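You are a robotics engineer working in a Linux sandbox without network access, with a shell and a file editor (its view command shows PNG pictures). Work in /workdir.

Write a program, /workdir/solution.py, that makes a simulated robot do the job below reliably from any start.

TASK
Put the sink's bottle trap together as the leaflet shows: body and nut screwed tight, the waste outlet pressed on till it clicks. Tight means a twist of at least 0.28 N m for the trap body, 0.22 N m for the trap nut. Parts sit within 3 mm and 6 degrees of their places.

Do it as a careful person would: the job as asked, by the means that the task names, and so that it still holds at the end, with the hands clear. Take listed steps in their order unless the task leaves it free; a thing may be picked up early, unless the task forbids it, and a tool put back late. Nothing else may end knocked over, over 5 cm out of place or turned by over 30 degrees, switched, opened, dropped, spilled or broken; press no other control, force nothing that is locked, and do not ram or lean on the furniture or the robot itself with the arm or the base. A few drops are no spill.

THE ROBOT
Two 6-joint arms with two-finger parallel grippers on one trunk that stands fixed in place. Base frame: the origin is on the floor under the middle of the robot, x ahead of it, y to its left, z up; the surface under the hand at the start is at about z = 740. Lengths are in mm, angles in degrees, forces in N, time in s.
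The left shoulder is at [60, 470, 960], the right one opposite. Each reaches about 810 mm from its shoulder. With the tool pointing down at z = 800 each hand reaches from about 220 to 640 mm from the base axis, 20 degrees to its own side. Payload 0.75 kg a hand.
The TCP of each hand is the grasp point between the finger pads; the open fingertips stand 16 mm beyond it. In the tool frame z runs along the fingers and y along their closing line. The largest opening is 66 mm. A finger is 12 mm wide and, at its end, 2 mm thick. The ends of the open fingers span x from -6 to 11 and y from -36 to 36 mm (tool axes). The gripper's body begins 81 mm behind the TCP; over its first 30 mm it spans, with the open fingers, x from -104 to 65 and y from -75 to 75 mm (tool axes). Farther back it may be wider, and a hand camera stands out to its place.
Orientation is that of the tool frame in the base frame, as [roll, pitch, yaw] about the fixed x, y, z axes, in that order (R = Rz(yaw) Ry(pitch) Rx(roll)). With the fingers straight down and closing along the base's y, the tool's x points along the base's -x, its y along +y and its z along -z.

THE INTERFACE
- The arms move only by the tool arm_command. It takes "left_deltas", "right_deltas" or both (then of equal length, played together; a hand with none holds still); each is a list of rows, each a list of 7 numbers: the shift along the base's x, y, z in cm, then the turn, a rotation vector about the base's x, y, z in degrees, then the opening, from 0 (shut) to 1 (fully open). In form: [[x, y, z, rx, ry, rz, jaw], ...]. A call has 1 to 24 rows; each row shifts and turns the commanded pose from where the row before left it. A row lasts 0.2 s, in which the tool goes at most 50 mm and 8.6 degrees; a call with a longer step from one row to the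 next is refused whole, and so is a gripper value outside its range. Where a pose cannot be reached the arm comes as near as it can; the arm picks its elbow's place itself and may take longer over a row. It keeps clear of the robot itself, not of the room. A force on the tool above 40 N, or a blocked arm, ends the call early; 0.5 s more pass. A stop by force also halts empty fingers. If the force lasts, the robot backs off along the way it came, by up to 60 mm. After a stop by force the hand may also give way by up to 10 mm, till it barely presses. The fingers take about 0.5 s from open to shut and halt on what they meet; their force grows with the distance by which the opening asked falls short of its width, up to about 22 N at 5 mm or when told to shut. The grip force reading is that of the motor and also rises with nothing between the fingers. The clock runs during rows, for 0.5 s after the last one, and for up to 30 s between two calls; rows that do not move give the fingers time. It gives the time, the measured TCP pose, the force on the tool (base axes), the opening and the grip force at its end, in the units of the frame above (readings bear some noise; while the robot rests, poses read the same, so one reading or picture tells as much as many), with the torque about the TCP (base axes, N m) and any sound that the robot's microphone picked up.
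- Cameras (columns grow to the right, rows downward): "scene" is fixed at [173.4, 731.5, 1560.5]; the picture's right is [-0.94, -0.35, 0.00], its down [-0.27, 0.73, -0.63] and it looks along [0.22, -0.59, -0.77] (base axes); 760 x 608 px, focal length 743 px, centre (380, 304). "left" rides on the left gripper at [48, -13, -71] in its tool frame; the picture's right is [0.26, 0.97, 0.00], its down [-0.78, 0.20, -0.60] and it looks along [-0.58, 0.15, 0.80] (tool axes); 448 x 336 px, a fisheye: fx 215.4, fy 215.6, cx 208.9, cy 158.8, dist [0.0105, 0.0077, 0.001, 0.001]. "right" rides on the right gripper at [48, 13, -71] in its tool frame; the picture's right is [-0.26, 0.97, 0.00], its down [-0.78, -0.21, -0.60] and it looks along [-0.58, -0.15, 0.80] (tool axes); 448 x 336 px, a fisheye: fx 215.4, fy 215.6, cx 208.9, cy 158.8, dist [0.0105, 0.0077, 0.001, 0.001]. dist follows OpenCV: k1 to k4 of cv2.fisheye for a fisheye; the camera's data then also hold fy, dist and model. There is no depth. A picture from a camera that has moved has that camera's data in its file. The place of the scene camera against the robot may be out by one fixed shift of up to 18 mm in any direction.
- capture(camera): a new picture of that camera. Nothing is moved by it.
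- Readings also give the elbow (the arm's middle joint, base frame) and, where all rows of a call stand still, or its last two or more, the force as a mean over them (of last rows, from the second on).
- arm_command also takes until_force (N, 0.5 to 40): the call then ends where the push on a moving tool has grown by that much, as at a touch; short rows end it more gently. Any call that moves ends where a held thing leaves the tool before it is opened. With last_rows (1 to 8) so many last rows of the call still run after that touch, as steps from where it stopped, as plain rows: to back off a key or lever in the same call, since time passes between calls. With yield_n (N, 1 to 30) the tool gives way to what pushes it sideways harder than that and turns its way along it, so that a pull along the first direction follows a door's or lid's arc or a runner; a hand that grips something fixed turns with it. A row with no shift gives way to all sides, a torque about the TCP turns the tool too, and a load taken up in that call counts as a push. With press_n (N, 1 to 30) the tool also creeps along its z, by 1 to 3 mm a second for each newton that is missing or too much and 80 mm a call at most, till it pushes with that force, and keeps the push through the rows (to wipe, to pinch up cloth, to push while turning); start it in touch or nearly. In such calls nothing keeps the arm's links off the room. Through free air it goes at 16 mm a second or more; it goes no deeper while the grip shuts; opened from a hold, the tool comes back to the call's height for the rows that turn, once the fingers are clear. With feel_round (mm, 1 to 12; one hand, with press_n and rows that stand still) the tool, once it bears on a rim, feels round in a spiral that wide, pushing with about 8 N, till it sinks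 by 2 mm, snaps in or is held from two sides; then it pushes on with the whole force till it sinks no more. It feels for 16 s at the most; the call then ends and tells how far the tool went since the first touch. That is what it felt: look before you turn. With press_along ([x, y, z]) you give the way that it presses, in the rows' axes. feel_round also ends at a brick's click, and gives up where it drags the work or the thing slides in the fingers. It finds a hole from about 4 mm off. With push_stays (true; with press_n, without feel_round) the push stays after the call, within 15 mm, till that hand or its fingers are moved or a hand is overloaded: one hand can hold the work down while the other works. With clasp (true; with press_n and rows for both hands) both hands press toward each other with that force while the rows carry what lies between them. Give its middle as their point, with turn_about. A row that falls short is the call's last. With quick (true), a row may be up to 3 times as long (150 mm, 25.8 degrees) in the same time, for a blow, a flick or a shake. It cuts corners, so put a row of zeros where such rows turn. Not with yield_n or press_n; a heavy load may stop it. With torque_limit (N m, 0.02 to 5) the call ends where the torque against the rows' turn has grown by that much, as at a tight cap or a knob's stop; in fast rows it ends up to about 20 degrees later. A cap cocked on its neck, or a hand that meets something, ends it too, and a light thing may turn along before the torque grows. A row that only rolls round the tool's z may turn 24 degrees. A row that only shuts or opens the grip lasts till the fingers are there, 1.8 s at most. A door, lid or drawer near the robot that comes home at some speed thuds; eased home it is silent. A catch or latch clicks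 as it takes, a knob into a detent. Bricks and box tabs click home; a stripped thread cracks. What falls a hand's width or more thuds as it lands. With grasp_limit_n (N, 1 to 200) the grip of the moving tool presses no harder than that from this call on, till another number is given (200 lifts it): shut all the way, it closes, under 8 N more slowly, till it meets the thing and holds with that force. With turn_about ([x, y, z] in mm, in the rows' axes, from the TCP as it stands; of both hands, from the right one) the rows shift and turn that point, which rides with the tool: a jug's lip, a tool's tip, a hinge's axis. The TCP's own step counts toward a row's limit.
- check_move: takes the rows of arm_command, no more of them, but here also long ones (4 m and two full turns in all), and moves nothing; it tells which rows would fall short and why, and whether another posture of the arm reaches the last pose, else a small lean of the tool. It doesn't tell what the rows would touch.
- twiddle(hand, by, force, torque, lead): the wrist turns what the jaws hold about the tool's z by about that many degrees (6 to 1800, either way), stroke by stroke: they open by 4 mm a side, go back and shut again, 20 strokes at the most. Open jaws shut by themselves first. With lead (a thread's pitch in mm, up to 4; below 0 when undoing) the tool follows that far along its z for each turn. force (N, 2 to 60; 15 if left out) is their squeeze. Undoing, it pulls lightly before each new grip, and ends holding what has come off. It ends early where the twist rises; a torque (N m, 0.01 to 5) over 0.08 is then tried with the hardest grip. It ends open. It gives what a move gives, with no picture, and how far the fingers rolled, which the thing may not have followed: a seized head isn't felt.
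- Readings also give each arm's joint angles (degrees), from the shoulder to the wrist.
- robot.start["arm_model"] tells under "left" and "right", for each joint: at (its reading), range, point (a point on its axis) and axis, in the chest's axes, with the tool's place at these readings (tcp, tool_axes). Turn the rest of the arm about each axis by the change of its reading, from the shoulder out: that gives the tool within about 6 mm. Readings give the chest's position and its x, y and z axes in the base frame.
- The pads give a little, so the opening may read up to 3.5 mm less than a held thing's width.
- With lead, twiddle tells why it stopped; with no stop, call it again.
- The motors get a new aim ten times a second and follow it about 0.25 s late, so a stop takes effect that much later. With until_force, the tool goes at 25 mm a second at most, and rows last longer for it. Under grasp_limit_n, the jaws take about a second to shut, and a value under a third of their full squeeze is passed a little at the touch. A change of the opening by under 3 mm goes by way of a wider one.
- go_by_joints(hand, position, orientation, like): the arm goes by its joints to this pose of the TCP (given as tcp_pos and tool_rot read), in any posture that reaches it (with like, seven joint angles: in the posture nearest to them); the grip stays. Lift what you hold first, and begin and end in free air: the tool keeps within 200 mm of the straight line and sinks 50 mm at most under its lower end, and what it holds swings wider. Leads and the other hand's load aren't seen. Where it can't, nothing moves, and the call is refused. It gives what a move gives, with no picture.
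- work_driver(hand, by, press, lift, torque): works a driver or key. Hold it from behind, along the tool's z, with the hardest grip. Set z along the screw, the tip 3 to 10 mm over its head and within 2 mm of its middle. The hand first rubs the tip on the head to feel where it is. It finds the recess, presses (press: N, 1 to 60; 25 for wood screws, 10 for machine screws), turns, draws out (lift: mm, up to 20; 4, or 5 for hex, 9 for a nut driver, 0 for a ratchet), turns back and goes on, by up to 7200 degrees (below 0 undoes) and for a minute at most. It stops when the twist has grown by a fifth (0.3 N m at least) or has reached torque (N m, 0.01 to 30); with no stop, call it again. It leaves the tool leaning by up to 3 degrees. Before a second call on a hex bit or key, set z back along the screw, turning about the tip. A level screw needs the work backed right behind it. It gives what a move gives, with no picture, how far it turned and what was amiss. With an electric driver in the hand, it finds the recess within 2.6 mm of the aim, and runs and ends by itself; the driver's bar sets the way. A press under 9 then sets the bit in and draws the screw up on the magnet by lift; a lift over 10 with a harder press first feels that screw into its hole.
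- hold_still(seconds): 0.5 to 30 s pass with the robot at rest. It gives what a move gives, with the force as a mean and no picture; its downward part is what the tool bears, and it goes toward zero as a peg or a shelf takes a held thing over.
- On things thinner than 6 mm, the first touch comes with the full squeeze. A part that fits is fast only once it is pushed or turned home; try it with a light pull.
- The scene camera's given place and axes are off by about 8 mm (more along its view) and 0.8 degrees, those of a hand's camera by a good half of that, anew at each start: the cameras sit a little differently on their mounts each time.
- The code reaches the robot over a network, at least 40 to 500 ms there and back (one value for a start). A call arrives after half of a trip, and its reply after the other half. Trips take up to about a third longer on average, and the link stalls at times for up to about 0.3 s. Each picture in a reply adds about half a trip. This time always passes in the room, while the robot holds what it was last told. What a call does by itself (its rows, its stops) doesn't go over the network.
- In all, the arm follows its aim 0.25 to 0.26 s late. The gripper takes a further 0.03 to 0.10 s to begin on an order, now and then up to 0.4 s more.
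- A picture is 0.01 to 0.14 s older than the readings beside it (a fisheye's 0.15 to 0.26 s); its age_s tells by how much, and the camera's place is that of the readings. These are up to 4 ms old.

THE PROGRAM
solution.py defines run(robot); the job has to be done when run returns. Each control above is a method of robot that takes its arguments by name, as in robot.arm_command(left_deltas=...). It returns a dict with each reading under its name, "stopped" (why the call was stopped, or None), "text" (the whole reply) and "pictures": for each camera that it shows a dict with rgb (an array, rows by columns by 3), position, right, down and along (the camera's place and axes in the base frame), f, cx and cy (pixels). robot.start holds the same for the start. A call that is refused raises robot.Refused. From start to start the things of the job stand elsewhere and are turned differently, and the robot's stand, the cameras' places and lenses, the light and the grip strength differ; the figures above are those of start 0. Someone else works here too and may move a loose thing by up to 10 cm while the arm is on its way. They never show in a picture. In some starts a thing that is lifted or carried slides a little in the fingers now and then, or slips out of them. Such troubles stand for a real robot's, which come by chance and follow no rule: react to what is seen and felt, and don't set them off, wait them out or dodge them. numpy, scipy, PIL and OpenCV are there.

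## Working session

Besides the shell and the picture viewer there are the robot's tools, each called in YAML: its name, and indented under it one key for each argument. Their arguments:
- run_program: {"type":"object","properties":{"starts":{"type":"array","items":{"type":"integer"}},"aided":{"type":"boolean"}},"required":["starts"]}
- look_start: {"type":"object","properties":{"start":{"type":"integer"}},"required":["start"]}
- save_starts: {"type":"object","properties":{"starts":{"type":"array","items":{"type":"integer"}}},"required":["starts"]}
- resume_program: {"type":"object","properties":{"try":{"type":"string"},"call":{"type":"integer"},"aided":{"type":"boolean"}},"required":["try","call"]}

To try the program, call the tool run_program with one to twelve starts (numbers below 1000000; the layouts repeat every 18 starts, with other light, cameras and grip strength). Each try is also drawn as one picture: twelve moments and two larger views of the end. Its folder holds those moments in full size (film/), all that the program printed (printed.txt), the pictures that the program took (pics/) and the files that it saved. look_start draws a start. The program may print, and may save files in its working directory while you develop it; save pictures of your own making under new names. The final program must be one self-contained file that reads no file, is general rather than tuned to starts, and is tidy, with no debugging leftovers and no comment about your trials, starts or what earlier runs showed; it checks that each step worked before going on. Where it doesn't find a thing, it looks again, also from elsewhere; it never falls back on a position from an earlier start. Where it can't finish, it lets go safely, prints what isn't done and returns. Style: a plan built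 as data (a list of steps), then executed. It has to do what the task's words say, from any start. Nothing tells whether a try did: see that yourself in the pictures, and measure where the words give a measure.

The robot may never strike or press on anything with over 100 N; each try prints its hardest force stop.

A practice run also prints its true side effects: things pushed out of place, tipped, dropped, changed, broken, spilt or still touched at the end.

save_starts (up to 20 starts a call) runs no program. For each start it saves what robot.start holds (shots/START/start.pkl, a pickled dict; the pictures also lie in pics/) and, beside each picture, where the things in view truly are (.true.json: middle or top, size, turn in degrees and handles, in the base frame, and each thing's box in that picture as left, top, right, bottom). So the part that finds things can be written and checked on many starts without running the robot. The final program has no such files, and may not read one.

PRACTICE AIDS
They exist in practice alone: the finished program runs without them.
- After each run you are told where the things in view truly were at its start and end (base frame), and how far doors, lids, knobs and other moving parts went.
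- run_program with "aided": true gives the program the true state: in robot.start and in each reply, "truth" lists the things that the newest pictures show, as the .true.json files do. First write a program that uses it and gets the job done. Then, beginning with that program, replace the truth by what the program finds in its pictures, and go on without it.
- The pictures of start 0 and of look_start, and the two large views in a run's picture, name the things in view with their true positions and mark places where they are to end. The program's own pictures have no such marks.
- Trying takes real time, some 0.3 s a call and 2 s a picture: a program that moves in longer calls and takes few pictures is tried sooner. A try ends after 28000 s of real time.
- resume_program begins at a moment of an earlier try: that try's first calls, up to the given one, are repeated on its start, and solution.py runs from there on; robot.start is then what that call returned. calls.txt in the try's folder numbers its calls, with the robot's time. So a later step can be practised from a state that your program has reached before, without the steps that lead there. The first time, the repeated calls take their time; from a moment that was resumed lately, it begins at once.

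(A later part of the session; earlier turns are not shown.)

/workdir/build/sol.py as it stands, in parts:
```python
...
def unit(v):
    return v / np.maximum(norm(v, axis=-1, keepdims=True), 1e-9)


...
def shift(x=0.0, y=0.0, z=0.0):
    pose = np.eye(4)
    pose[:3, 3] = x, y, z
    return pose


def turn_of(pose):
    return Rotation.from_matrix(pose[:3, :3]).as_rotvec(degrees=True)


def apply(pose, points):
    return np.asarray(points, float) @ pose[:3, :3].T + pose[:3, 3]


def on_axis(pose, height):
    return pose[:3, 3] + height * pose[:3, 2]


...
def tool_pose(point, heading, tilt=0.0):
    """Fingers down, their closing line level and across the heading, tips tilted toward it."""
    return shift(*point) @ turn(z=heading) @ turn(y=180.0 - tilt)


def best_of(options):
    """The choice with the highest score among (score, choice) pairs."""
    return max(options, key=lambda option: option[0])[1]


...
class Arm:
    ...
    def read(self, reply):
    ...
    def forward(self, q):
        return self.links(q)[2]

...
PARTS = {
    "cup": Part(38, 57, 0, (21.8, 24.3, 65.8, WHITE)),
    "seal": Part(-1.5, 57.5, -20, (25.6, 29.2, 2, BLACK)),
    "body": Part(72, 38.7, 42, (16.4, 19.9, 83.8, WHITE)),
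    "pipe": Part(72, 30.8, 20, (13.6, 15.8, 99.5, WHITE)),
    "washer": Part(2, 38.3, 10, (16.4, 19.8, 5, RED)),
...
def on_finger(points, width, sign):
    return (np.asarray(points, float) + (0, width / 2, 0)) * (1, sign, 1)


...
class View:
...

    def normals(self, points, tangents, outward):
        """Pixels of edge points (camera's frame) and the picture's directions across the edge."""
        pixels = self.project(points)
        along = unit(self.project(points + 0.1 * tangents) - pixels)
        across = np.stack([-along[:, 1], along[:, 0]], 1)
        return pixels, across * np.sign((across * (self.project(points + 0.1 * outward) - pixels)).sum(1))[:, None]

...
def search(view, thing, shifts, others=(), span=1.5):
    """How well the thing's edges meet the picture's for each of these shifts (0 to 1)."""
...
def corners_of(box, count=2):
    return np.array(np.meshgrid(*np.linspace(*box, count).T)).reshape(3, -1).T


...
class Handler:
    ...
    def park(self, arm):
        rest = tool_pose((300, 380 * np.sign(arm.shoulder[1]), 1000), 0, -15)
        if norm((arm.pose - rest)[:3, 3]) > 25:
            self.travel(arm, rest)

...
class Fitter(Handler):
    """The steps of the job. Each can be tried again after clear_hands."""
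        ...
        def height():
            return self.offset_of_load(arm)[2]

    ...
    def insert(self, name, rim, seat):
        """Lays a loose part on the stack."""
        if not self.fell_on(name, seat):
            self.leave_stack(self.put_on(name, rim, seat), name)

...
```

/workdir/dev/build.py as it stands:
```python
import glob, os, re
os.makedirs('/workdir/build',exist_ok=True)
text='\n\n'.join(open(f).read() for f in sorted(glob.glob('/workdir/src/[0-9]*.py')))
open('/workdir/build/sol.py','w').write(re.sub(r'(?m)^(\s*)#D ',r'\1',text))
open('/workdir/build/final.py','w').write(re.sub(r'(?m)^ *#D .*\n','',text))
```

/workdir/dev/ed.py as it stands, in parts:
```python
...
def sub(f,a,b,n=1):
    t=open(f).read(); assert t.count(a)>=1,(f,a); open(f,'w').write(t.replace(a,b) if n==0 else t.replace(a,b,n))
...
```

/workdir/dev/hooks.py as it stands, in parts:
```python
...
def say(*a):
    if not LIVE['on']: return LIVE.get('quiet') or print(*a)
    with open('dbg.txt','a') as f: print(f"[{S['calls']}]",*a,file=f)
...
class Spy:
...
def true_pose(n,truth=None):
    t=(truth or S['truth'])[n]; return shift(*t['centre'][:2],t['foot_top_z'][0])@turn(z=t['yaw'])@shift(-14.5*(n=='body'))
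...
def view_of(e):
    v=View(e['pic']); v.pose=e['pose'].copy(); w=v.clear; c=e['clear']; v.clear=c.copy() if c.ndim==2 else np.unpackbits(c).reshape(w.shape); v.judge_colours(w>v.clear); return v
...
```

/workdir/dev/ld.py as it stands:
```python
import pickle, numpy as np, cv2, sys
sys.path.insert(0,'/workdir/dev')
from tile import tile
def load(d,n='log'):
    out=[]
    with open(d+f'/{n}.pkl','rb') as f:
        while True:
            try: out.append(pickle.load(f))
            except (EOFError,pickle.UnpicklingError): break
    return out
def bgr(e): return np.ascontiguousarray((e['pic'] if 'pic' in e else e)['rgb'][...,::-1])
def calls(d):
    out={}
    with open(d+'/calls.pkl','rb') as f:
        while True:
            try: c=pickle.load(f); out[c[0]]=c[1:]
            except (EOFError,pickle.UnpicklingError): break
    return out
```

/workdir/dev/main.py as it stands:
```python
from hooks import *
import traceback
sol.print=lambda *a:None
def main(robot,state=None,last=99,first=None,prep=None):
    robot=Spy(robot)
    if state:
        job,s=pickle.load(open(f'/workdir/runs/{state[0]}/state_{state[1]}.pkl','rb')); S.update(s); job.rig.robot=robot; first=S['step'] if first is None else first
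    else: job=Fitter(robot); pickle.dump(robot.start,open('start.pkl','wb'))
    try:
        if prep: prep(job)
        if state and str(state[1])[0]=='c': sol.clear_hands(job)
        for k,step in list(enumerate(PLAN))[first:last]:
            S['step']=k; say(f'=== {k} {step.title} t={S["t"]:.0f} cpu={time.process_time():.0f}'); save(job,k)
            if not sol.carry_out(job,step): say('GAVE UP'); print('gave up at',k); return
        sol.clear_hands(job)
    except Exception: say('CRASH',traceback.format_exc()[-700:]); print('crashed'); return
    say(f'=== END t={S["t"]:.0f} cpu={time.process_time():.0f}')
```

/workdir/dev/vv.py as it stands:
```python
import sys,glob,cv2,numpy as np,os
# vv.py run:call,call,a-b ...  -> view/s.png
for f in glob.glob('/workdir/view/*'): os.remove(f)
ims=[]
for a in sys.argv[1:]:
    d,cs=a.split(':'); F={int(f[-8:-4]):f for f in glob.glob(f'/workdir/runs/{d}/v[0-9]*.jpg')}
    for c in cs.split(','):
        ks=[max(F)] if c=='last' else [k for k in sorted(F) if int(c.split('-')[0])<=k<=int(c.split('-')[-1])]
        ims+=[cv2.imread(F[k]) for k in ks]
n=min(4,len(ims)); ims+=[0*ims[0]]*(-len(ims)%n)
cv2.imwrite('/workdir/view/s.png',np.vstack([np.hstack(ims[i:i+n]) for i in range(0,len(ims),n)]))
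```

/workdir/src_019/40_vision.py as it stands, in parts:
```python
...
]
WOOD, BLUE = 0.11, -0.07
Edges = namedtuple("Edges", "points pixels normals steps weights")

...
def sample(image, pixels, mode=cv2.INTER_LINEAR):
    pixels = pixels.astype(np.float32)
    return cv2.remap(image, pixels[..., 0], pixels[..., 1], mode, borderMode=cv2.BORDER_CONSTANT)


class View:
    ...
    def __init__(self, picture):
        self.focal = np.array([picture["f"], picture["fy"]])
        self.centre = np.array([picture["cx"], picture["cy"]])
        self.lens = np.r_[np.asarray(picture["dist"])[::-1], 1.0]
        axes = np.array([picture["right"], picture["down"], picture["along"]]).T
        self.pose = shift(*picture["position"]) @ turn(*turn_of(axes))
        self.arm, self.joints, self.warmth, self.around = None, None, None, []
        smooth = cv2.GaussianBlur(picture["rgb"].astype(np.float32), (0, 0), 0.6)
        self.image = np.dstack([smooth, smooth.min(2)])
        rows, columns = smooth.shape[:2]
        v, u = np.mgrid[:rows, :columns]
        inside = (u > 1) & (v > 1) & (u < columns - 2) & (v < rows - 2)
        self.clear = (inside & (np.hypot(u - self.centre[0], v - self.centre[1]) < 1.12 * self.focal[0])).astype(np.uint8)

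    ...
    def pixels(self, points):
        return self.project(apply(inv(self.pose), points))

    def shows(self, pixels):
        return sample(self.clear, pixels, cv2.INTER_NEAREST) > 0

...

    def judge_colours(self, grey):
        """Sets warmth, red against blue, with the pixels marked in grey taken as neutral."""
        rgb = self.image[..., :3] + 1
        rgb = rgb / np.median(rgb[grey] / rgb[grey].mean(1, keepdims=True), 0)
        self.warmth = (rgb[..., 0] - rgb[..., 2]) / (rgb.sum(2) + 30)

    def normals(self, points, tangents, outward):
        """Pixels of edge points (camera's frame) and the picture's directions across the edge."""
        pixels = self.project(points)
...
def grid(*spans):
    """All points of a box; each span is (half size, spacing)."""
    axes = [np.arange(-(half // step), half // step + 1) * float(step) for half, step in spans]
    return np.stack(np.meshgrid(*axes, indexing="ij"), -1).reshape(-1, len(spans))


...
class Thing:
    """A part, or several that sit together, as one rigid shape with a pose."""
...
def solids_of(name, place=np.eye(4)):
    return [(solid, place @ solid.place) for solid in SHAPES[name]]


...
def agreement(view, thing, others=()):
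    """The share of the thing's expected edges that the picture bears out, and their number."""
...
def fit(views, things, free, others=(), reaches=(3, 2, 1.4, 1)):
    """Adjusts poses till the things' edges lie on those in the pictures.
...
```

run_program:
  starts: [109]
  aided: true

```text
start 109: the program ran to its end; ended at 23 s after 38 calls; force stops 0; side effects: none; picture: runs/021_start109/film.png
truly, at the start (base frame, mm): trap cup middle [533.0, 184.0, 773.0], turned -43.0 degrees; black trap seal middle [417.0, 397.0, 754.0], turned -90.0 degrees; inlet pipe middle [381.0, -7.0, 794.0], turned 24.0 degrees; red washer middle [446.0, 150.0, 744.0], turned 102.0 degrees; waste sieve middle [313.0, 151.0, 758.0], turned 167.0 degrees; trap body middle [530.0, 389.0, 786.0], turned -29.0 degrees; trap nut middle [405.0, -157.0, 752.0], turned -154.0 degrees; waste outlet middle [538.0, -178.0, 761.0], turned -175.0 degrees; blue tray middle [482.0, 363.0, 746.0], turned -90.0 degrees; blue tray middle [458.0, -25.0, 746.0], turned -90.0 degrees; bottle trap leaflet middle [748.0, 279.0, 873.0], turned -86.0 degrees
truly, at the end (base frame, mm): trap cup middle [533.0, 184.0, 773.0], turned -43.0 degrees; black trap seal middle [417.0, 397.0, 754.0], turned -90.0 degrees; inlet pipe middle [381.0, -7.0, 794.0], turned 24.0 degrees; red washer middle [446.0, 150.0, 744.0], turned 102.0 degrees; waste sieve middle [313.0, 151.0, 758.0], turned 167.0 degrees; trap body middle [530.0, 389.0, 786.0], turned -29.0 degrees; trap nut middle [405.0, -157.0, 752.0], turned -154.0 degrees; waste outlet middle [538.0, -178.0, 761.0], turned -175.0 degrees; blue tray middle [482.0, 363.0, 746.0], turned -90.0 degrees
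```

```bash
cd /workdir && cut -c1-220 runs/021_start109/dbg.txt | head -60
```

```text
[0]   travel left [ 300.  380. 1000.] level 1000 spare 35 ends 60 60
[1]   travel right [ 300. -380. 1000.] level 1000 spare 35 ends 60 60
[2] lag [-0.58 -1.06  0.17  0.13 -0.19 -0.59]
[2] (400, 0, 0) dist 733.2088690678294 left hand would fall short: row 1 (row 1: joint 5 at its end (1 is at the shoulder); short by 139.0 mm and 0.0 degrees; 
[2] (0, 0, 300) dist 616.8373679428963 left hand would fall short: row 1 (row 1: joint 5 at its end (1 is at the shoulder); short by 120.0 mm and 0.0 degrees; 
[3] (0, 0, 0) lag [-0.41 -0.97 -0.09  0.14 -0.1  -0.39] 6.6 pos [-0.49 -1.19 -4.66]
[3] (400, 0, 0) dist 733.2088690678294 left hand would fall short: row 1 (row 1: joint 5 at its end (1 is at the shoulder); short by 138.0 mm and 0.0 degrees; 
[3] (0, 0, 300) dist 616.8373679428964 left hand would fall short: row 1 (row 1: joint 5 at its end (1 is at the shoulder); short by 119.0 mm and 0.0 degrees; 
[4]    still lag [-0.4  -0.95 -0.12  0.14 -0.08 -0.38]
[5] (5, -5, 12) lag [ 0.24 -0.23 -1.14  0.27  0.35  0.27] 8.8 pos [-2.69  3.01 -6.26]
[5] (400, 0, 0) dist 742.4726825690001 left hand would fall short: row 1 (row 1: joint 5 at its end (1 is at the shoulder); short by 149.0 mm and 0.0 degrees; 
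[5] (0, 0, 300) dist 630.3640037091284 left hand would fall short: row 1 (row 1: joint 5 at its end (1 is at the shoulder); short by 131.0 mm and 0.0 degrees; 
[6]    still lag [ 0.26 -0.23 -1.07  0.18  0.32  0.28]
[7] (0, 0, 30) lag [ 0.21 -0.97 -1.2   0.24  0.34  0.42] 10.9 pos [-1.49  2.41 -9.96]
[7] (400, 0, 0) dist 753.1259206278032 left hand would fall short: row 1 (row 1: joint 5 at its end (1 is at the shoulder); short by 166.0 mm and 0.0 degrees; 
[7] (0, 0, 300) dist 656.7280602597024 left hand would fall short: row 1 (row 1: joint 5 at its end (1 is at the shoulder); short by 161.0 mm and 0.0 degrees; 
[8]    still lag [ 0.18 -0.99 -0.86  0.22  0.13  0.18]
[9] (0, 0, -30) lag [ 0.23 -0.24 -0.05  0.13 -0.16 -0.22] 13.1 pos [ 0.11  1.61 -1.16]
[9] (400, 0, 0) dist 742.472682569 left hand would fall short: row 1 (row 1: joint 5 at its end (1 is at the shoulder); short by 149.0 mm and 0.0 degrees; 
[9] (0, 0, 300) dist 630.3640037091285 left hand would fall short: row 1 (row 1: joint 5 at its end (1 is at the shoulder); short by 131.0 mm and 0.0 degrees; 
[10]    still lag [ 0.23 -0.25 -0.14  0.14 -0.06 -0.21]
[10] lag [-0.09 -0.22 -0.42 -0.01 -0.17 -0.22]
[10] (400, 0, 0) dist 733.25922197791 right hand would fall short: row 1 (row 1: joint 5 at its end (1 is at the shoulder); short by 137.0 mm and 0.0 degrees;
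[10] (0, 0, 300) dist 616.897391378555 right hand would fall short: row 1 (row 1: joint 5 at its end (1 is at the shoulder); short by 118.0 mm and 0.0 degrees;
[11] (0, 0, 0) lag [-0.03 -0.25 -0.41 -0.03 -0.11 -0.16] 15.4 pos [-1.99 -0.31 -2.74]
[11] (400, 0, 0) dist 733.2592219779099 right hand would fall short: row 1 (row 1: joint 5 at its end (1 is at the shoulder); short by 137.0 mm and 0.0 degrees;
[11] (0, 0, 300) dist 616.897391378555 right hand would fall short: row 1 (row 1: joint 5 at its end (1 is at the shoulder); short by 116.0 mm and 0.0 degrees;
[12]    still lag [-0.02 -0.25 -0.41 -0.04 -0.11 -0.22]
[13] (5, -5, 12) lag [-0.16 -0.23 -1.17 -0.12  0.23 -0.32] 17.5 pos [-4.19 -0.01 -6.24]
[13] (400, 0, 0) dist 741.3427691971126 right hand would fall short: row 1 (row 1: joint 5 at its end (1 is at the shoulder); short by 147.0 mm and 0.0 degrees;
[13] (0, 0, 300) dist 629.0329135385998 right hand would fall short: row 1 (row 1: joint 5 at its end (1 is at the shoulder); short by 130.0 mm and 0.0 degrees;
[14]    still lag [-0.13 -0.23 -1.03 -0.08  0.06 -0.3 ]
[15] (0, 0, 30) lag [-0.17 -1.02 -1.14  0.    0.25  0.11] 19.7 pos [-2.39  0.19 -9.74]
[15] (400, 0, 0) dist 752.0121518052263 right hand would fall short: row 1 (row 1: joint 5 at its end (1 is at the shoulder); short by 164.0 mm and 0.0 degrees;
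[15] (0, 0, 300) dist 655.4506704068149 right hand would fall short: row 1 (row 1: joint 5 at its end (1 is at the shoulder); short by 159.0 mm and 0.0 degrees;
[16]    still lag [-0.18 -0.98 -1.04 -0.    0.11  0.09]
[17] (0, 0, -30) lag [-0.12 -0.3   0.23 -0.07 -0.39 -0.28] 21.8 pos [-0.09  0.79  0.06]
[17] (400, 0, 0) dist 741.3427691971125 right hand would fall short: row 1 (row 1: joint 5 at its end (1 is at the shoulder); short by 147.0 mm and 0.0 degrees;
[17] (0, 0, 300) dist 629.0329135385998 right hand would fall short: row 1 (row 1: joint 5 at its end (1 is at the shoulder); short by 130.0 mm and 0.0 degrees;
[18]    still lag [-0.15 -0.31  0.09 -0.07 -0.2  -0.3 ]
```

```bash
cd /workdir; cat dev/lg.sh; sh dev/lg.sh 020_start110 332 400 'settle|press' 170 | head -70
```

```text
# lg.sh run from to [exclude-regex]
awk -F'[][]' -v a=$2 -v b=$3 '/^\[/{k=$2} k>=a&&k<=b' /workdir/runs/$1/dbg.txt | grep -v "${4:-settle}\|File \|\^\^" | sed 's/  */ /g; s/\[ /[/g; s/ \]/]/g' | cut -c1-${5:-170}
[333] travel left [382.6 175.8 910.] level 907 spare 9 ends 60 34
[336] travel left [365. 119.3 1010.] level 930 spare 5 ends 35 60
[338] find washer 0.64 [218.2 9.7 740.] err [1.2 0.7 0.]
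[339] grasp washer left cost 2.0 tilt 8 heading -151 goal -48 spot None washer [217. 9.] z740 yaw-62 t0
[339] travel left [218. 9.6 789.9] level 838 spare 1 ends 60 23
[341] REPLY arm_command {'left hand out of reach, approached as far as the arm can': "row 1 (row 1: the arm would meet the robot's body; short by 8.0 mm and 0.0 degrees)"
[341] TROUBLE the left arm stopped short: out of reach
[345] travel left [300. 380. 1000.] level 857 spare 4 ends 22 60
[348] CHECK left hand would fall short: row 24 (row 24: the arm would meet the robot's body; short by 13.0 mm and 4.0 degrees; no clear posture reaches the last pose from
[349] grasp washer left cost 2.7 tilt 16 heading -151 goal -48 spot None washer [217. 9.] z740 yaw-62 t0
[349] travel left [220. 10.7 790.6] level 858 spare 2 ends 60 28
[352] sight washer moved [-0. -1.5 0.6] err [1.2 -0.8 0.6] tilt [0. 0.1] q 0.52 196
[353] travel left [254.3 69.7 860.] level 838 spare 3 ends 25 60
[356] travel left [195.5 75.9 910.] level 857 spare 22 ends 59 59
[359] travel left [152.9 34.8 910.] level 909 spare 33 ends 58 59
[361] find washer 0.52 [217.2 10. 740.] err [0.2 1. 0.]
[362] travel left [253.4 69.9 860.] level 860 spare 10 ends 57 60
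[365] travel left [194.6 76.3 910.] level 858 spare 22 ends 60 59
[368] travel left [151.9 35.3 910.] level 910 spare 34 ends 60 59
[370] find washer 0.56 [217.3 9.9 740.] err [0.3 0.9 0.]
[371] CHECK left hand would fall short: row 11, 12, 13, 14, 15, 16, 17, 18, 19, 20, 21, 22, 23, 24 (row 11: the arm would meet the robot's body; short by 3.0 mm and 3.0 d
[372] CHECK left hand would fall short: row 12, 13, 14, 15, 16, 17, 18, 19, 20, 21, 22, 23, 24 (row 12: the arm would meet the robot's body; short by 7.0 mm and 6.0 degre
[373] CHECK left hand would fall short: row 11, 12, 13, 14, 15, 16, 17, 18, 19, 20, 21, 22, 23, 24 (row 11: the arm would meet the robot's body; short by 5.0 mm and 4.0 d
[374] CHECK left hand would fall short: row 11, 12, 13, 14, 15, 16, 17, 18, 19, 20, 21, 22, 23, 24 (row 11: the arm would meet the robot's body; short by 4.0 mm and 3.0 d
[374] travel left [300. 380. 1000.] level 908 spare 32 ends 57 60
[376] grasp washer right cost 4.2 tilt 31 heading 136 goal 58 spot None washer [217. 9.] z740 yaw-62 t0
[376] travel right [221.7 5.7 791.] level 817 spare 3 ends 60 28
[378] REPLY arm_command {'right hand out of reach, approached as far as the arm can': "row 6 (row 6: the arm would meet the robot's body; short by 8.0 mm and 0.0 degrees)
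[378] TROUBLE the right arm stopped short: out of reach
[380] travel right [300. -380. 1000.] level 817 spare 0 ends 26 60
[385] CHECK left hand would fall short: row 24 (row 24: the arm would meet the robot's body; short by 11.0 mm and 3.0 degrees; no clear posture reaches the last pose from
[386] grasp washer left cost 2.7 tilt 16 heading -151 goal -48 spot None washer [217. 9.] z740 yaw-62 t0
[386] travel left [219.1 10.9 790.6] level 858 spare 3 ends 60 27
[389] sight washer moved [1.2 -1.8 1.1] err [1.5 -0.8 1.1] tilt [0.2 -0.2] q 0.46 195
[390] travel left [253.5 69.8 860.] level 818 spare 1 ends 25 60
[393] travel left [194.7 76.2 910.] level 859 spare 23 ends 60 59
[396] travel left [152. 35.2 910.] level 910 spare 34 ends 60 59
[398] find washer 0.54 [217.4 9.6 740.] err [0.4 0.6 0.]
[399] travel left [253.6 69.5 860.] level 860 spare 10 ends 57 60
```

View /workdir/start0/pics/000_scene.png

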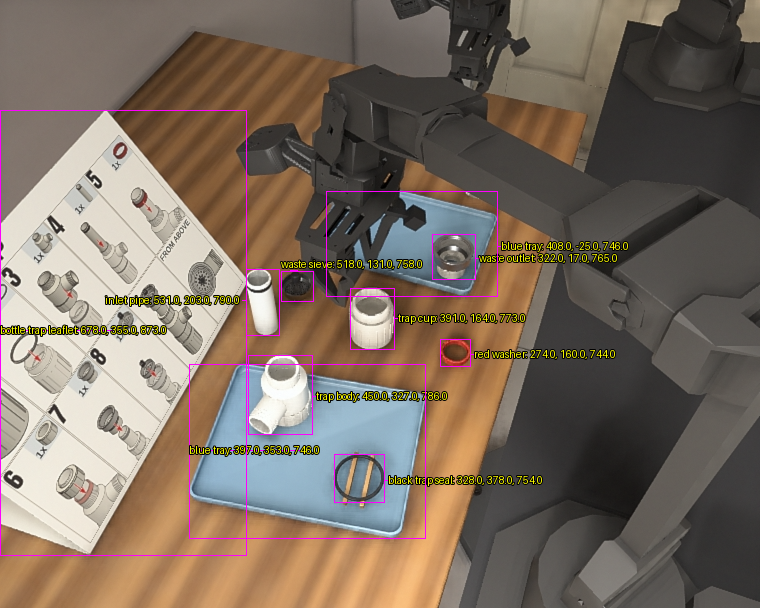

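```bash
cd /workdir && cat > solution.py <<'E'
import sys; sys.path.insert(0,'/workdir/dev')
from main import *
import re
def run(robot):
    R=robot; robot=Spy(robot); job=Fitter(robot)
    for a in job.rig.arms: job.park(a)
    a=job.rig.arms[0]; out=[]
    for y,z,tilt in ((10,757,0),(150,757,0),(10,800,0),(10,757,16),(10,860,0)):
        for h in range(-240,61,30):
            for op in (66,):
                a.opening=op
                xs=np.linspace(300,135,23) if z<850 else np.linspace(260,95,23)
                P=[a.forward(a.aim),tool_pose((320,y,z+60),h,tilt)]+[tool_pose((x,y,z),h,tilt) for x in xs]
                rows=[[*((b[:3,3]-c[:3,3])/10).tolist(),*turn_of(b@inv(c)).tolist(),op/66] for c,b in zip(P,P[1:])]
                t=R.check_move(left_deltas=rows)['text']; m=re.search(r"\(row (\d+): ([^;]*)",t)
                if m and 'body' in m.group(2):
                    k=int(m.group(1)); T=P[k]; pts=apply(T,np.vstack([corners_of(b,5) for b in HAND_BOXES]+[on_finger(corners_of(b),op,s) for b in FINGER_BOXES for s in(1,-1)]))
                    say(y,z,tilt,h,'x %.0f'%T[0,3],'minx',[(zz,round(pts[pts[:,2]<zz][:,0].min(initial=999))) for zz in (810,830,850,870,890,1000)])
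                else: say(y,z,tilt,h,t[:70])
E
python3 dev/vv.py 020_start110:352,389
```

```text
(no output)
```

run_program:
  starts: [110]
  aided: true

```text
start 110: the program ran to its end; ended at 14 s after 57 calls; force stops 0; side effects: none; picture: runs/022_start110/film.png
truly, at the start (base frame, mm): trap cup middle [437.0, 70.0, 773.0], turned -110.0 degrees; black trap seal middle [293.0, 300.0, 754.0], turned -96.0 degrees; inlet pipe middle [515.0, -203.0, 790.0], turned -64.0 degrees; red washer middle [272.0, -5.0, 744.0], turned -63.0 degrees; waste sieve middle [455.0, -26.0, 758.0], turned 35.0 degrees; trap body middle [454.0, 279.0, 786.0], turned -61.0 degrees; trap nut middle [283.0, 75.0, 752.0], turned 158.0 degrees; waste outlet middle [301.0, -224.0, 765.0], turned -158.0 degrees; blue tray middle [354.0, 258.0, 746.0], turned -96.0 degrees; blue tray middle [344.0, -196.0, 746.0], turned -82.0 degrees; bottle trap leaflet middle [643.0, 138.0, 873.0], turned -83.0 degrees
truly, at the end (base frame, mm): trap cup middle [437.0, 70.0, 773.0], turned -110.0 degrees; black trap seal middle [293.0, 300.0, 754.0], turned -96.0 degrees; inlet pipe middle [515.0, -203.0, 790.0], turned -64.0 degrees; red washer middle [272.0, -5.0, 744.0], turned -63.0 degrees; waste sieve middle [455.0, -26.0, 758.0], turned 35.0 degrees; trap body middle [454.0, 279.0, 786.0], turned -61.0 degrees; trap nut middle [283.0, 75.0, 752.0], turned 158.0 degrees; waste outlet middle [301.0, -224.0, 765.0], turned -158.0 degrees; blue tray middle [354.0, 258.0, 746.0], turned -96.0 degrees; blue tray middle [344.0, -196.0, 746.0], turned -82.0 degrees
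```

```bash
cd /workdir && cut -c1-150 runs/022_start110/dbg.txt | sed 's/[(),]//g' | head -60
```

```text
[0]   travel left [ 300.  380. 1000.] level 1000 spare 35 ends 60 60
[1]   travel right [ 300. -380. 1000.] level 1000 spare 35 ends 60 60
[2] 10 757 0 -240 left hand would fall short: row 1 2 3 4 5 6 7 8 9 10 11 12
[2] 10 757 0 -210 left hand would fall short: row 1 2 3 4 5 6 7 8 9 10 11 12
[2] 10 757 0 -180 x 195 minx [810 168 830 168 850 85 870 85 890 85 1000 85]
[2] 10 757 0 -150 x 225 minx [810 172 830 172 850 118 870 118 890 118 1000 118]
[2] 10 757 0 -120 x 248 minx [810 183 830 174 850 173 870 173 890 173 1000 173]
[2] 10 757 0 -90 x 248 minx [810 188 830 172 850 172 870 172 890 172 1000 172]
[2] 10 757 0 -60 x 240 minx [810 175 830 165 850 165 870 165 890 165 1000 165]
[2] 10 757 0 -30 x 225 minx [810 172 830 153 850 153 870 153 890 153 1000 153]
[2] 10 757 0 0 x 232 minx [810 206 830 164 850 164 870 164 890 164 1000 164]
[2] 10 757 0 30 x 225 minx [810 172 830 153 850 153 870 153 890 153 1000 153]
[2] 10 757 0 60 x 248 minx [810 183 830 173 850 173 870 173 890 173 1000 173]
[2] 150 757 0 -240 left hand would fall short: row 8 9 10 11 12 13 14 15 16 17 
[2] 150 757 0 -210 left hand would fall short: row 1 2 3 4 5 6 7 8 9 10 11 12
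[2] 150 757 0 -180 x 195 minx [810 168 830 168 850 85 870 85 890 85 1000 85]
[2] 150 757 0 -150 x 225 minx [810 172 830 172 850 118 870 118 890 118 1000 118]
[2] 150 757 0 -120 x 248 minx [810 183 830 174 850 173 870 173 890 173 1000 173]
[2] 150 757 0 -90 x 248 minx [810 188 830 172 850 172 870 172 890 172 1000 172]
[2] 150 757 0 -60 x 240 minx [810 175 830 165 850 165 870 165 890 165 1000 165]
[2] 150 757 0 -30 x 225 minx [810 172 830 153 850 153 870 153 890 153 1000 153]
[2] 150 757 0 0 x 232 minx [810 206 830 164 850 164 870 164 890 164 1000 164]
[2] 150 757 0 30 x 225 minx [810 172 830 153 850 153 870 153 890 153 1000 153]
[2] 150 757 0 60 x 248 minx [810 183 830 173 850 173 870 173 890 173 1000 173]
[2] 10 800 0 -240 left hand would fall short: row 1 2 3 4 5 6 7 8 9 10 11 12
[2] 10 800 0 -210 left hand would fall short: row 1 2 3 4 5 6 7 8 9 10 11 12
[2] 10 800 0 -180 x 188 minx [810 176 830 168 850 160 870 160 890 160 1000 78]
[2] 10 800 0 -150 x 218 minx [810 183 830 174 850 165 870 165 890 164 1000 111]
[2] 10 800 0 -120 x 232 minx [810 185 830 175 850 168 870 168 890 159 1000 158]
[2] 10 800 0 -90 x 225 minx [810 177 830 170 850 166 870 166 890 150 1000 150]
[2] 10 800 0 -60 x 232 minx [810 183 830 175 850 168 870 168 890 158 1000 158]
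[2] 10 800 0 -30 x 218 minx [810 181 830 174 850 165 870 146 890 146 1000 146]
[2] 10 800 0 0 x 188 minx [810 172 830 168 850 160 870 119 890 119 1000 119]
[2] 10 800 0 30 x 218 minx [810 181 830 174 850 165 870 146 890 146 1000 146]
[2] 10 800 0 60 x 225 minx [810 176 830 168 850 160 870 160 890 150 1000 150]
[2] 10 757 16 -240 left hand would fall short: row 1 2 3 4 5 6 7 8 9 10 11 12
[2] 10 757 16 -210 left hand would fall short: row 1 2 3 4 5 6 7 8 9 10 11 12
[2] 10 757 16 -180 x 180 minx [810 163 830 163 850 163 870 126 890 100 1000 100]
[2] 10 757 16 -150 x 210 minx [810 166 830 166 850 166 870 152 890 129 1000 129]
[2] 10 757 16 -120 x 232 minx [810 173 830 169 850 169 870 169 890 169 1000 169]
[2] 10 757 16 -90 x 248 minx [810 188 830 172 850 172 870 172 890 172 1000 172]
[2] 10 757 16 -60 x 255 minx [810 186 830 169 850 167 870 165 890 165 1000 165]
[2] 10 757 16 -30 x 255 minx [810 168 830 163 850 163 870 163 890 163 1000 156]
[2] 10 757 16 0 x 255 minx [810 170 830 163 850 163 870 163 890 163 1000 161]
[2] 10 757 16 30 x 240 minx [810 153 830 148 850 148 870 148 890 148 1000 141]
[2] 10 757 16 60 x 255 minx [810 186 830 169 850 167 870 165 890 165 1000 165]
[2] 10 860 0 -240 left hand would fall short: row 1 2 3 4 5 6 7 8 9 10 11 12
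[2] 10 860 0 -210 left hand would fall short: row 1 2 3 4 5 6 7 8 9 10 11 12
[2] 10 860 0 -180 every row is in reach
[2] 10 860 0 -150 every row is in reach
[2] 10 860 0 -120 every row is in reach
[2] 10 860 0 -90 every row is in reach
[2] 10 860 0 -60 every row is in reach
[2] 10 860 0 -30 every row is in reach
[2] 10 860 0 0 every row is in reach
[2] 10 860 0 30 every row is in reach
[2] 10 860 0 60 every row is in reach
```

View /workdir/view/s.png

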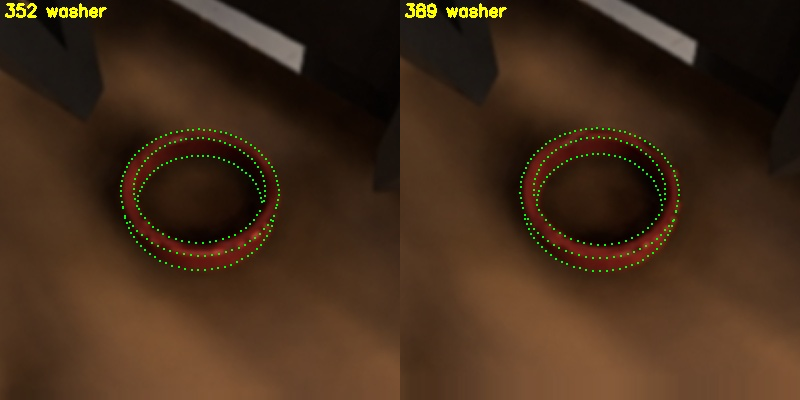

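```bash
cd /workdir; cat dev/ds.py dev/t10.py dev/sv.py dev/t6.py; ls -la /tmp/*.pkl; grep -h END runs/020*/dbg.txt
```

```text
from sv import *
import glob,re
def events(run='020'):
    """(dir, log entry, dbg words/line) for each logged sighting"""
    for d in sorted(glob.glob(f'/workdir/runs/{run}_start*')):
        L={e['call']:e for e in load(d)}; step=0
        for l in open(d+'/dbg.txt'):
            w=l.split()
            if len(w)>2 and w[1]=='===' and w[2]!='END': step=int(w[2])
            if len(w)>2 and w[1] in('sight','stack') and 'err' in l and 'moved' in l:
                k=int(w[0][1:-1]); yield dict(L[k],d=d[-3:],kind=w[1],name=w[2],step=step,err=np.array(re.search(r'err \[([^\]]*)',l)[1].split(),float),q=float(re.findall(r'(\d\.\d\d)[/ ]\d',l)[-1]),line=l)
if __name__=='__main__':
    E=list(events()); print(len(E))
    pickle.dump([e for e in E if e['kind']=='sight'],open('/tmp/sight.pkl','wb')); pickle.dump([e for e in E if e['kind']=='stack' and e['step']>=9],open('/tmp/stack.pkl','wb'))
from sv import *
E=pickle.load(open('/tmp/sight.pkl','rb')); np.set_printoptions(precision=0); cnt={}
for name in sys.argv[1:]:
  print(name,'z=-6..8')
  for e in E:
    if e['name']!=name or np.abs(e['err']).max()>12: continue
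    cnt[name,e['d']]=cnt.get((name,e['d']),0)+1
    if cnt[name,e['d']]>2: continue
    v=view_of(e); T=true_pose(name,e['truth']); A=[];Sx=[]
    for z in range(-6,9,2):
        th=Thing(solids_of(name),shift(z=z)@T); sh=grid((10,.7),(10,.7),(0,1)); s=search(v,th,sh); th.pose=shift(*sh[s.argmax()])@th.pose
        fit([v],[th],[(th,th.pose@shift(z=16),[.5,.5,6,5,5,.01])],reaches=(2,1.4,1)); A.append(agreement(v,th)[0]); Sx.append(s.max())
    print(e['d'],e['cam'][0],'was %+.0f'%e['err'][2],'agree',(np.array(A)*100).astype(int),'%+d'%(2*np.argmax(A)-6),'search',(np.array(Sx)*100).astype(int),'%+d'%(2*np.argmax(Sx)-6))
from hooks import *
from ld import *
from layouts import layout
STARTS=[18,19,21,23,25,26,28,29,30,31,34,35]
class Fake:
    def __init__(s,start): s.start=start
    def capture(s,camera): return {'pictures':{camera:s.pic}}
def survey_views(s):
    d=f'/workdir/runs/017_start{s}'; r=Fake(pickle.load(open(d+'/start.pkl','rb'))); g=Rig(r); out=[]
    for e in load(d):
        for a,q,w in zip(g.arms,e['joints'],e['width']): a.joints,a.width=q,w
        r.pic=e['pic']; out.append(g.look(g.arms[e['cam']=='right']))
    return g,out,e['truth']
from sv import *
from multiprocessing import Pool
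def job(s):
    g,V,T=survey_views(s); S['truth']=T; LIVE['quiet']=1; calibrate(g.arms,V,plain_sightings(V)); B=Bench(V); B.find(V,PARTS,.6)
    E={n:th.pose[:2,3]-true_pose(n)[:2,3] for n,th in B.parts.items()}; m=np.median(list(E.values()),0)
    out=f"{s} missing {set(PARTS)-set(E)} gauge {m} worst {max(norm(e-m) for e in E.values()):.1f} spout {err('body',B.parts['body'].pose)[-4:]} trays"
    for k,h in enumerate(B.tray_headings):
        c=FLOOR[B.tray==k+1].mean(0)[:2]; t=min((T['trayL'],T['trayR']),key=lambda t:norm(c-t['centre'][:2])); out+=f" {c-m-t['centre'][:2]} {wrap(2*(h-t['yaw']))/2:.0f} {(B.tray==k+1).sum()*CELL**2/np.prod(t['size'][:2]):.2f}"
    im=np.dstack([(B.tray>0)*200,B.table*60,B.table*120]).astype(np.uint8)
    for p in B.obstacles(): im[cell_of(p)]=255
    for p in B.level_spots(45): im[cell_of(p)]=(0,255,0)
    pickle.dump(B,open(f'/tmp/bench{s}.pkl','wb'))
    return out,im[::-1,::-1][:,30:-50]
if __name__=='__main__':
    R=Pool(2).map(job,STARTS); print(*[r[0] for r in R],sep='\n'); ims=[r[1] for r in R]
    cv2.imwrite('../view/s.png',np.vstack([np.hstack(ims[i:i+4]) for i in range(0,12,4)]))
-rw-r--r-- 1 agent agent      2066 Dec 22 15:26 /tmp/OFF.pkl
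-rw-r--r-- 1 agent agent   1442664 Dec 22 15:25 /tmp/R.pkl
-rw-r--r-- 1 agent agent    304368 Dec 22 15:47 /tmp/bench18.pkl
-rw-r--r-- 1 agent agent    303624 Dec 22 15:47 /tmp/bench19.pkl
-rw-r--r-- 1 agent agent    302760 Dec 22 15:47 /tmp/bench21.pkl
-rw-r--r-- 1 agent agent    304104 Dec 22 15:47 /tmp/bench23.pkl
-rw-r--r-- 1 agent agent    307512 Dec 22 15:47 /tmp/bench25.pkl
-rw-r--r-- 1 agent agent    301468 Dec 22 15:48 /tmp/bench26.pkl
-rw-r--r-- 1 agent agent    300720 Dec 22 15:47 /tmp/bench28.pkl
-rw-r--r-- 1 agent agent    301824 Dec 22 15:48 /tmp/bench29.pkl
-rw-r--r-- 1 agent agent    302952 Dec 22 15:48 /tmp/bench30.pkl
-rw-r--r-- 1 agent agent    303264 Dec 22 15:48 /tmp/bench31.pkl
-rw-r--r-- 1 agent agent    303648 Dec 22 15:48 /tmp/bench34.pkl
-rw-r--r-- 1 agent agent    303696 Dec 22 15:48 /tmp/bench35.pkl
-rw-r--r-- 1 agent agent 128391854 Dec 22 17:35 /tmp/sight.pkl
-rw-r--r-- 1 agent agent  26724210 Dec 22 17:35 /tmp/stack.pkl
[586] === END t=967 cpu=48
[645] === END t=1107 cpu=50
[565] === END t=882 cpu=49
[588] === END t=922 cpu=49
```

```bash
cd /workdir && cat dev/ed.py && python3 - <<'E'
import sys; sys.path.insert(0,'dev')
from ed import *
sub('40_vision','''    def judge_colours(self, grey):
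        """Sets warmth, red against blue, with the pixels marked in grey taken as neutral."""
        rgb = self.image[..., :3] + 1
        rgb = rgb / np.median(rgb[grey] / rgb[grey].mean(1, keepdims=True), 0)
        self.warmth = (rgb[..., 0] - rgb[..., 2]) / (rgb.sum(2) + 30)
''','''    def judge_colours(self, grey):
        """Brightens shadows, and measures warmth and redness with the pixels marked in grey taken as neutral."""
        rgb = self.image[..., :3] + 1
        light, share = (cv2.GaussianBlur(a * self.clear, (0, 0), 35) for a in (rgb.mean(2), np.float32(1)))
        self.image *= np.clip(GAIN[0] * (share + 0.01) / (light + 1.1), 1, GAIN[1])[..., None]
        rgb = rgb / np.median(rgb[grey] / rgb[grey].mean(1, keepdims=True), 0)
        self.warmth, self.redness = (rgb @ np.float32(mix) / (rgb.sum(2) + 30) for mix in ((1, 0, -1), (1, -2, 1)))
''')
sub('40_vision','WOOD, BLUE = 0.11, -0.07','WOOD, BLUE = 0.11, -0.07\nGAIN = [110, 2.5]')
sub('40_vision','self.arm, self.joints, self.warmth, self.around = None, None, None, []','self.arm = self.joints = self.warmth = self.redness = None\n        self.around = []')
open('src/40_vision.py','a').write('''

def locate(view, thing, height, reach, depths, others=()):
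    """Moves the thing to where the picture bears it out best, within reach and at one of these depths.

    It may lean a little about the point at this height. Gives the share of its edges that are borne out.
    """
    first, shifts, options = thing.pose, grid((reach, 1), (reach, 1), (0, 1)), []
    for depth in depths:
        thing.pose = shift(z=depth) @ first
        thing.pose = shift(*shifts[search(view, thing, shifts, others).argmax()]) @ thing.pose
        fit([view], [thing], [(thing, thing.pose @ shift(z=height), [0.8, 0.8, 6, 5, 5, 0.3])], others, (2, 1.4, 1))
        share = agreement(view, thing, others)[0]
        options.append((share - 0.002 * depth ** 2, (share, thing.pose)))
    share, thing.pose = best_of(options)
    return share
''')
E
python3 dev/build.py; cat > dev/t11.py <<'E'
from sv import *
from multiprocessing import Pool
E=pickle.load(open('/tmp/sight.pkl','rb'))
def job(k):
    e=E[k]; name=e['name']; out=[]
    if np.abs(e['err']).max()>12: return None
    for g in ([1,1],[110,2.5]):
        sol.GAIN[:]=g; v=view_of(e); T=true_pose(name,e['truth']); h=PARTS[name].ring[2]
        th=Thing(solids_of(name),shift(z=1.5)@T); q=locate(v,th,h,14,np.arange(-6,7,2)); er=on_axis(th.pose,h)-on_axis(T,h)
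        t2=Thing(solids_of(name),shift(*(-75*unit(e['tool'][:2,0])),1.5)@T); n=locate(v,t2,h,14,np.arange(-6,7,4))
        r0,r1,hh,_=PARTS[name].ring; a=np.arange(0,6.28,.2); px=v.pixels(apply(th.pose,np.c_[np.cos(a)*(r0+r1)/2,np.sin(a)*(r0+r1)/2,a*0+hh+2.9*(name=='washer')]))[None]; ok=v.shows(px)
        out+=[q,n,er[2]]
    wood=(v.warmth>WOOD)&(v.clear>0)
    return name,e['d']+e['cam'][0],np.r_[out,e['err'][2],np.median(sample(v.redness,px)[ok]),np.median(sample(v.warmth,px)[ok]),np.median(v.redness[wood])]
R=[r for r in Pool(2).map(job,range(len(E))) if r]; pickle.dump(R,open('/tmp/R.pkl','wb')); np.set_printoptions(precision=2)
zm={a:np.median([r[2][5] for r in R if r[1]==a]) for a in {r[1] for r in R}}
for n in PARTS:
    A=np.array([r[2] for r in R if r[0]==n]); z=np.array([zm[r[1]] for r in R if r[0]==n]); P=lambda c,p:np.percentile(c,p)
    print(n,len(A),'pos',P(A[:,0],[0,50]),P(A[:,3],[0,50]),'neg',P(A[:,1],[50,100]),P(A[:,4],[50,100]),'dz old',P(A[:,6]-z,[0,50,100]).round(1),'new',P(A[:,5]-z,[0,50,100]).round(1),'red',P(A[:,7],[0,100]),'warm',P(A[:,8],[0,100]),'wood',P(A[:,9],[100]))
print(np.sort(list(zm.values())).round(1))
E
cd dev; time python3 t11.py 2>&1 | tail -20
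```

```text
import os; os.chdir('/workdir')
def sub(f,a,b,n=1):
    t=open(f).read(); assert t.count(a)>=1,(f,a); open(f,'w').write(t.replace(a,b) if n==0 else t.replace(a,b,n))
def between(f,a,b,new):
    t=open(f).read(); i=t.index(a); j=t.index(b,i) if b else len(t); open(f,'w').write(t[:i]+new+t[j:])
    return list(map(*args))
  File "/workdir/dev/t11.py", line 8, in job
    sol.GAIN[:]=g; v=view_of(e); T=true_pose(name,e['truth']); h=PARTS[name].ring[2]
    ^^^^^^^^
AttributeError: module 'sol' has no attribute 'GAIN'. Did you mean: 'FAINT'?
"""

The above exception was the direct cause of the following exception:

Traceback (most recent call last):
  File "/workdir/dev/t11.py", line 15, in <module>
    R=[r for r in Pool(2).map(job,range(len(E))) if r]; pickle.dump(R,open('/tmp/R.pkl','wb')); np.set_printoptions(precision=2)
                  ~~~~~~~~~~~^^^^^^^^^^^^^^^^^^^
AttributeError: module 'sol' has no attribute 'GAIN'Traceback (most recent call last):
  File "<stdin>", line 3, in <module>
  File "/workdir/dev/ed.py", line 3, in sub
    t=open(f).read(); assert t.count(a)>=1,(f,a); open(f,'w').write(t.replace(a,b) if n==0 else t.replace(a,b,n))
      ~~~~^^^
FileNotFoundError: [Errno 2] No such file or directory: '40_vision'

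real	0m0.579s
user	0m0.382s
sys	0m0.183s
```

```bash
cd /workdir && cp -r src src_020 && cat > dev/ed.py <<'E'
import os,glob; os.chdir('/workdir')
def path(f): return f if '/' in f else glob.glob(f'src/{f}*')[0]
def sub(f,a,b,n=1):
    f=path(f); t=open(f).read(); assert t.count(a)>=1,(f,a); open(f,'w').write(t.replace(a,b) if n==0 else t.replace(a,b,n))
def between(f,a,b,new):
    f=path(f); t=open(f).read(); i=t.index(a); j=t.index(b,i) if b else len(t); open(f,'w').write(t[:i]+new+t[j:])
def add(f,new): open(path(f),'a').write(new)
E
python3 - <<'E'
import sys; sys.path.insert(0,'dev')
from ed import *
between('40','    def judge_colours','    def normals','''    def judge_colours(self, grey):
        """Brightens shadows, and measures warmth and redness with the pixels marked in grey taken as neutral."""
        rgb = self.image[..., :3] + 1
        light, share = (cv2.GaussianBlur(a * self.clear, (0, 0), 35) for a in (rgb.mean(2), np.float32(1)))
        self.image *= np.clip(GAIN[0] * (share + 0.01) / (light + 1.1), 1, GAIN[1])[..., None]
        rgb = rgb / np.median(rgb[grey] / rgb[grey].mean(1, keepdims=True), 0)
        self.warmth, self.redness = (rgb @ np.float32(mix) / (rgb.sum(2) + 30) for mix in ((1, 0, -1), (1, -2, 1)))

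''')
sub('40','WOOD, BLUE = 0.11, -0.07','WOOD, BLUE = 0.11, -0.07\nGAIN = [110, 2.5]')
sub('40','self.arm, self.joints, self.warmth, self.around = None, None, None, []','self.arm = self.joints = self.warmth = self.redness = None\n        self.around = []')
add('40','''

def locate(view, thing, height, reach, depths, others=()):
    """Moves the thing to where the picture bears it out best, within reach and at one of these depths.

    It may lean a little about the point at this height. Gives the share of its edges that are borne out.
    """
    first, shifts, options = thing.pose, grid((reach, 1), (reach, 1), (0, 1)), []
    for depth in depths:
        thing.pose = shift(z=depth) @ first
        thing.pose = shift(*shifts[search(view, thing, shifts, others).argmax()]) @ thing.pose
        fit([view], [thing], [(thing, thing.pose @ shift(z=height), [0.8, 0.8, 6, 5, 5, 0.3])], others, (2, 1.4, 1))
        share = agreement(view, thing, others)[0]
        options.append((share - 0.002 * depth ** 2, (share, thing.pose)))
    share, thing.pose = best_of(options)
    return share
''')
E
python3 dev/build.py; cd dev; time python3 t11.py 2>&1 | tail -10
```

```text
cup 39 pos [0.59 0.83] [0.59 0.84] neg [0.22 0.44] [0.25 0.44] dz old [-1.5  0.2  2.7] new [-1.7  0.1  1.9] red [-0.01  0.  ] warm [-0.08 -0.  ] wood [0.01]
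seal 32 pos [0.87 0.96] [0.9  0.96] neg [0.21 0.3 ] [0.21 0.33] dz old [-2.  -0.3  3.3] new [-2.1 -0.   0.3] red [-0.    0.01] warm [-0.05 -0.01] wood [0.01]
body 41 pos [0.62 0.83] [0.62 0.83] neg [0.23 0.35] [0.24 0.35] dz old [-3.7 -0.2  2. ] new [-3.7 -0.   1.8] red [-0.02  0.  ] warm [-0.08 -0.01] wood [0.01]
pipe 23 pos [0.74 0.86] [0.74 0.86] neg [0.25 0.37] [0.25 0.37] dz old [-0.8 -0.2  1.4] new [-0.2 -0.   1.7] red [-0.02  0.  ] warm [-0.08  0.  ] wood [0.]
washer 35 pos [0.45 0.64] [0.7  0.75] neg [0.14 0.47] [0.2  0.45] dz old [-4.1 -0.5  0.7] new [-2.1 -0.   1.6] red [0.23 0.31] warm [0.27 0.35] wood [0.]
nut 17 pos [0.86 0.9 ] [0.86 0.9 ] neg [0.2  0.44] [0.21 0.44] dz old [-0.9 -0.1  1.8] new [-1.6 -0.   1.8] red [-0.02  0.  ] warm [-0.09 -0.01] wood [0.]
outlet 14 pos [0.62 0.74] [0.62 0.77] neg [0.21 0.34] [0.21 0.37] dz old [-1.3  0.8  1.9] new [-1.3  0.1  2. ] red [0.   0.01] warm [-0.05  0.02] wood [0.]
sieve 62 pos [0.53 0.74] [0.54 0.74] neg [0.17 0.31] [0.19 0.31] dz old [-7.7 -6.7  7.2] new [-0.2  0.   2. ] red [-0.01  0.01] warm [-0.06  0.03] wood [0.]
[-0.6  1.2  1.2  1.3  1.3  1.3  1.4  1.4  1.5  1.5  1.5  1.5  1.6  1.7  1.7  2.5  3.1  3.3  3.4  3.5  3.6  3.7]
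real	1m19.887s
user	2m31.160s
sys	0m3.982s
```

```bash
cd /workdir && grep -H " travel" runs/020*/dbg.txt | grep "spare -" | sed 's/runs.020_start//; s/.dbg.txt//; s/  */ /g' | head -20; grep -H "twisted" runs/020*/dbg.txt | awk '{printf "%s:%s/%s ", substr($1,15,3), $3, $4}'; echo; grep -h "grasp" runs/020*/dbg.txt | awk '{print $6}' | sort -n | awk '{a[NR]=$1} END{print a[1],a[int(NR/2)],a[int(NR*.9)],a[NR]}'; grep -H "site" runs/020*/dbg.txt | sed 's/runs.020_start//; s/.dbg.txt//; s/  */ /g'
```

```text
109:[194] travel right [392.1 112.9 967.8] level 1068 spare -1 ends 60 22
110:[187] travel right [369.7 18.4 897.2] level 1077 spare -5 ends 60 23
110:[206] travel right [ 300. -380. 1000.] level 1062 spare -2 ends 27 60
111:[389] travel left [342.8 41.5 902.1] level 1062 spare -12 ends 60 19
111:[409] travel left [ 300. 380. 1000.] level 1071 spare -12 ends 17 60
114:[247] travel left [333.2 35.9 908.2] level 1068 spare -11 ends 60 20
114:[264] travel left [ 300. 380. 1000.] level 1074 spare -12 ends 23 60
114:[310] travel right [315. 67.6 789.9] level 1074 spare -5 ends 60 19
114:[457] travel left [331.9 43.9 895.6] level 1076 spare -12 ends 60 21
114:[488] travel left [ 300. 380. 1000.] level 1061 spare -11 ends 26 60
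116:[159] travel left [438.7 -47.8 856.4] level 1062 spare -4 ends 6 18
116:[305] travel left [ 331.7 -103.4 906.2] level 1066 spare -3 ends 60 21
116:[328] travel left [ 300. 380. 1000.] level 1075 spare -4 ends 21 60
116:[606] travel left [344.9 -79. 929.2] level 1069 spare -5 ends 60 16
116:[632] travel left [ 300. 380. 1000.] level 1077 spare -4 ends 20 60
117:[211] travel right [347. 1.7 907.6] level 1068 spare -8 ends 60 24
117:[491] travel right [356. 7.9 908.8] level 1069 spare -3 ends 60 25
117:[511] travel right [ 300. -380. 1000.] level 1077 spare -1 ends 32 60
118:[269] travel left [ 387.9 -118.7 922.7] level 1063 spare -1 ends 60 22
118:[296] travel left [ 300. 380. 1000.] level 1074 spare -1 ends 20 60
109:0.52/body 110:0.47/body 111:0.44/body 114:0.47/body 114:0.43/nut 116:0.41/body 116:0.36/nut 117:0.45/body 117:0.36/nut 118:0.49/body 118:0.36/nut 120:0.52/body 120:0.39/nut 121:0.57/body 121:0.33/nut 123:0.55/body 124:0.54/body 124:0.42/nut 
0.0 2.2 3.9 8.6
109:[57] site [410. 190. 740.] cost 4.9 6.6 reach [448.3 747.3]
110:[38] site [400. 80. 740.] cost 2.5 3.3 reach [517.3 646.6]
111:[47] site [390. -60. 744.] cost 3.9 5.9 reach [624.4 526.2]
112:[38] site [350. 0. 740.] cost 2.5 4.2 reach [552.3 552.1]
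114:[47] site [370. -40. 740.] cost 3.7 4.6 reach [596.9 530.2]
116:[38] site [ 350. -170. 740.] cost 6.1 7.0 reach [702.5 417.3]
117:[38] site [370. 60. 740.] cost 1.6 2.9 reach [514. 614.]
118:[38] site [ 400. -180. 744.] cost 6.3 8.0 reach [733.4 446.8]
120:[38] site [ 350. -160. 744.] cost 6.1 7.3 reach [693.6 424.4]
121:[38] site [400. 60. 740.] cost 3.4 4.3 reach [532.6 629.7]
123:[38] site [450. 90. 740.] cost 3.3 4.1 reach [544.5 682.4]
124:[38] site [350. 190. 740.] cost 4.7 5.6 reach [403.3 720.9]
```

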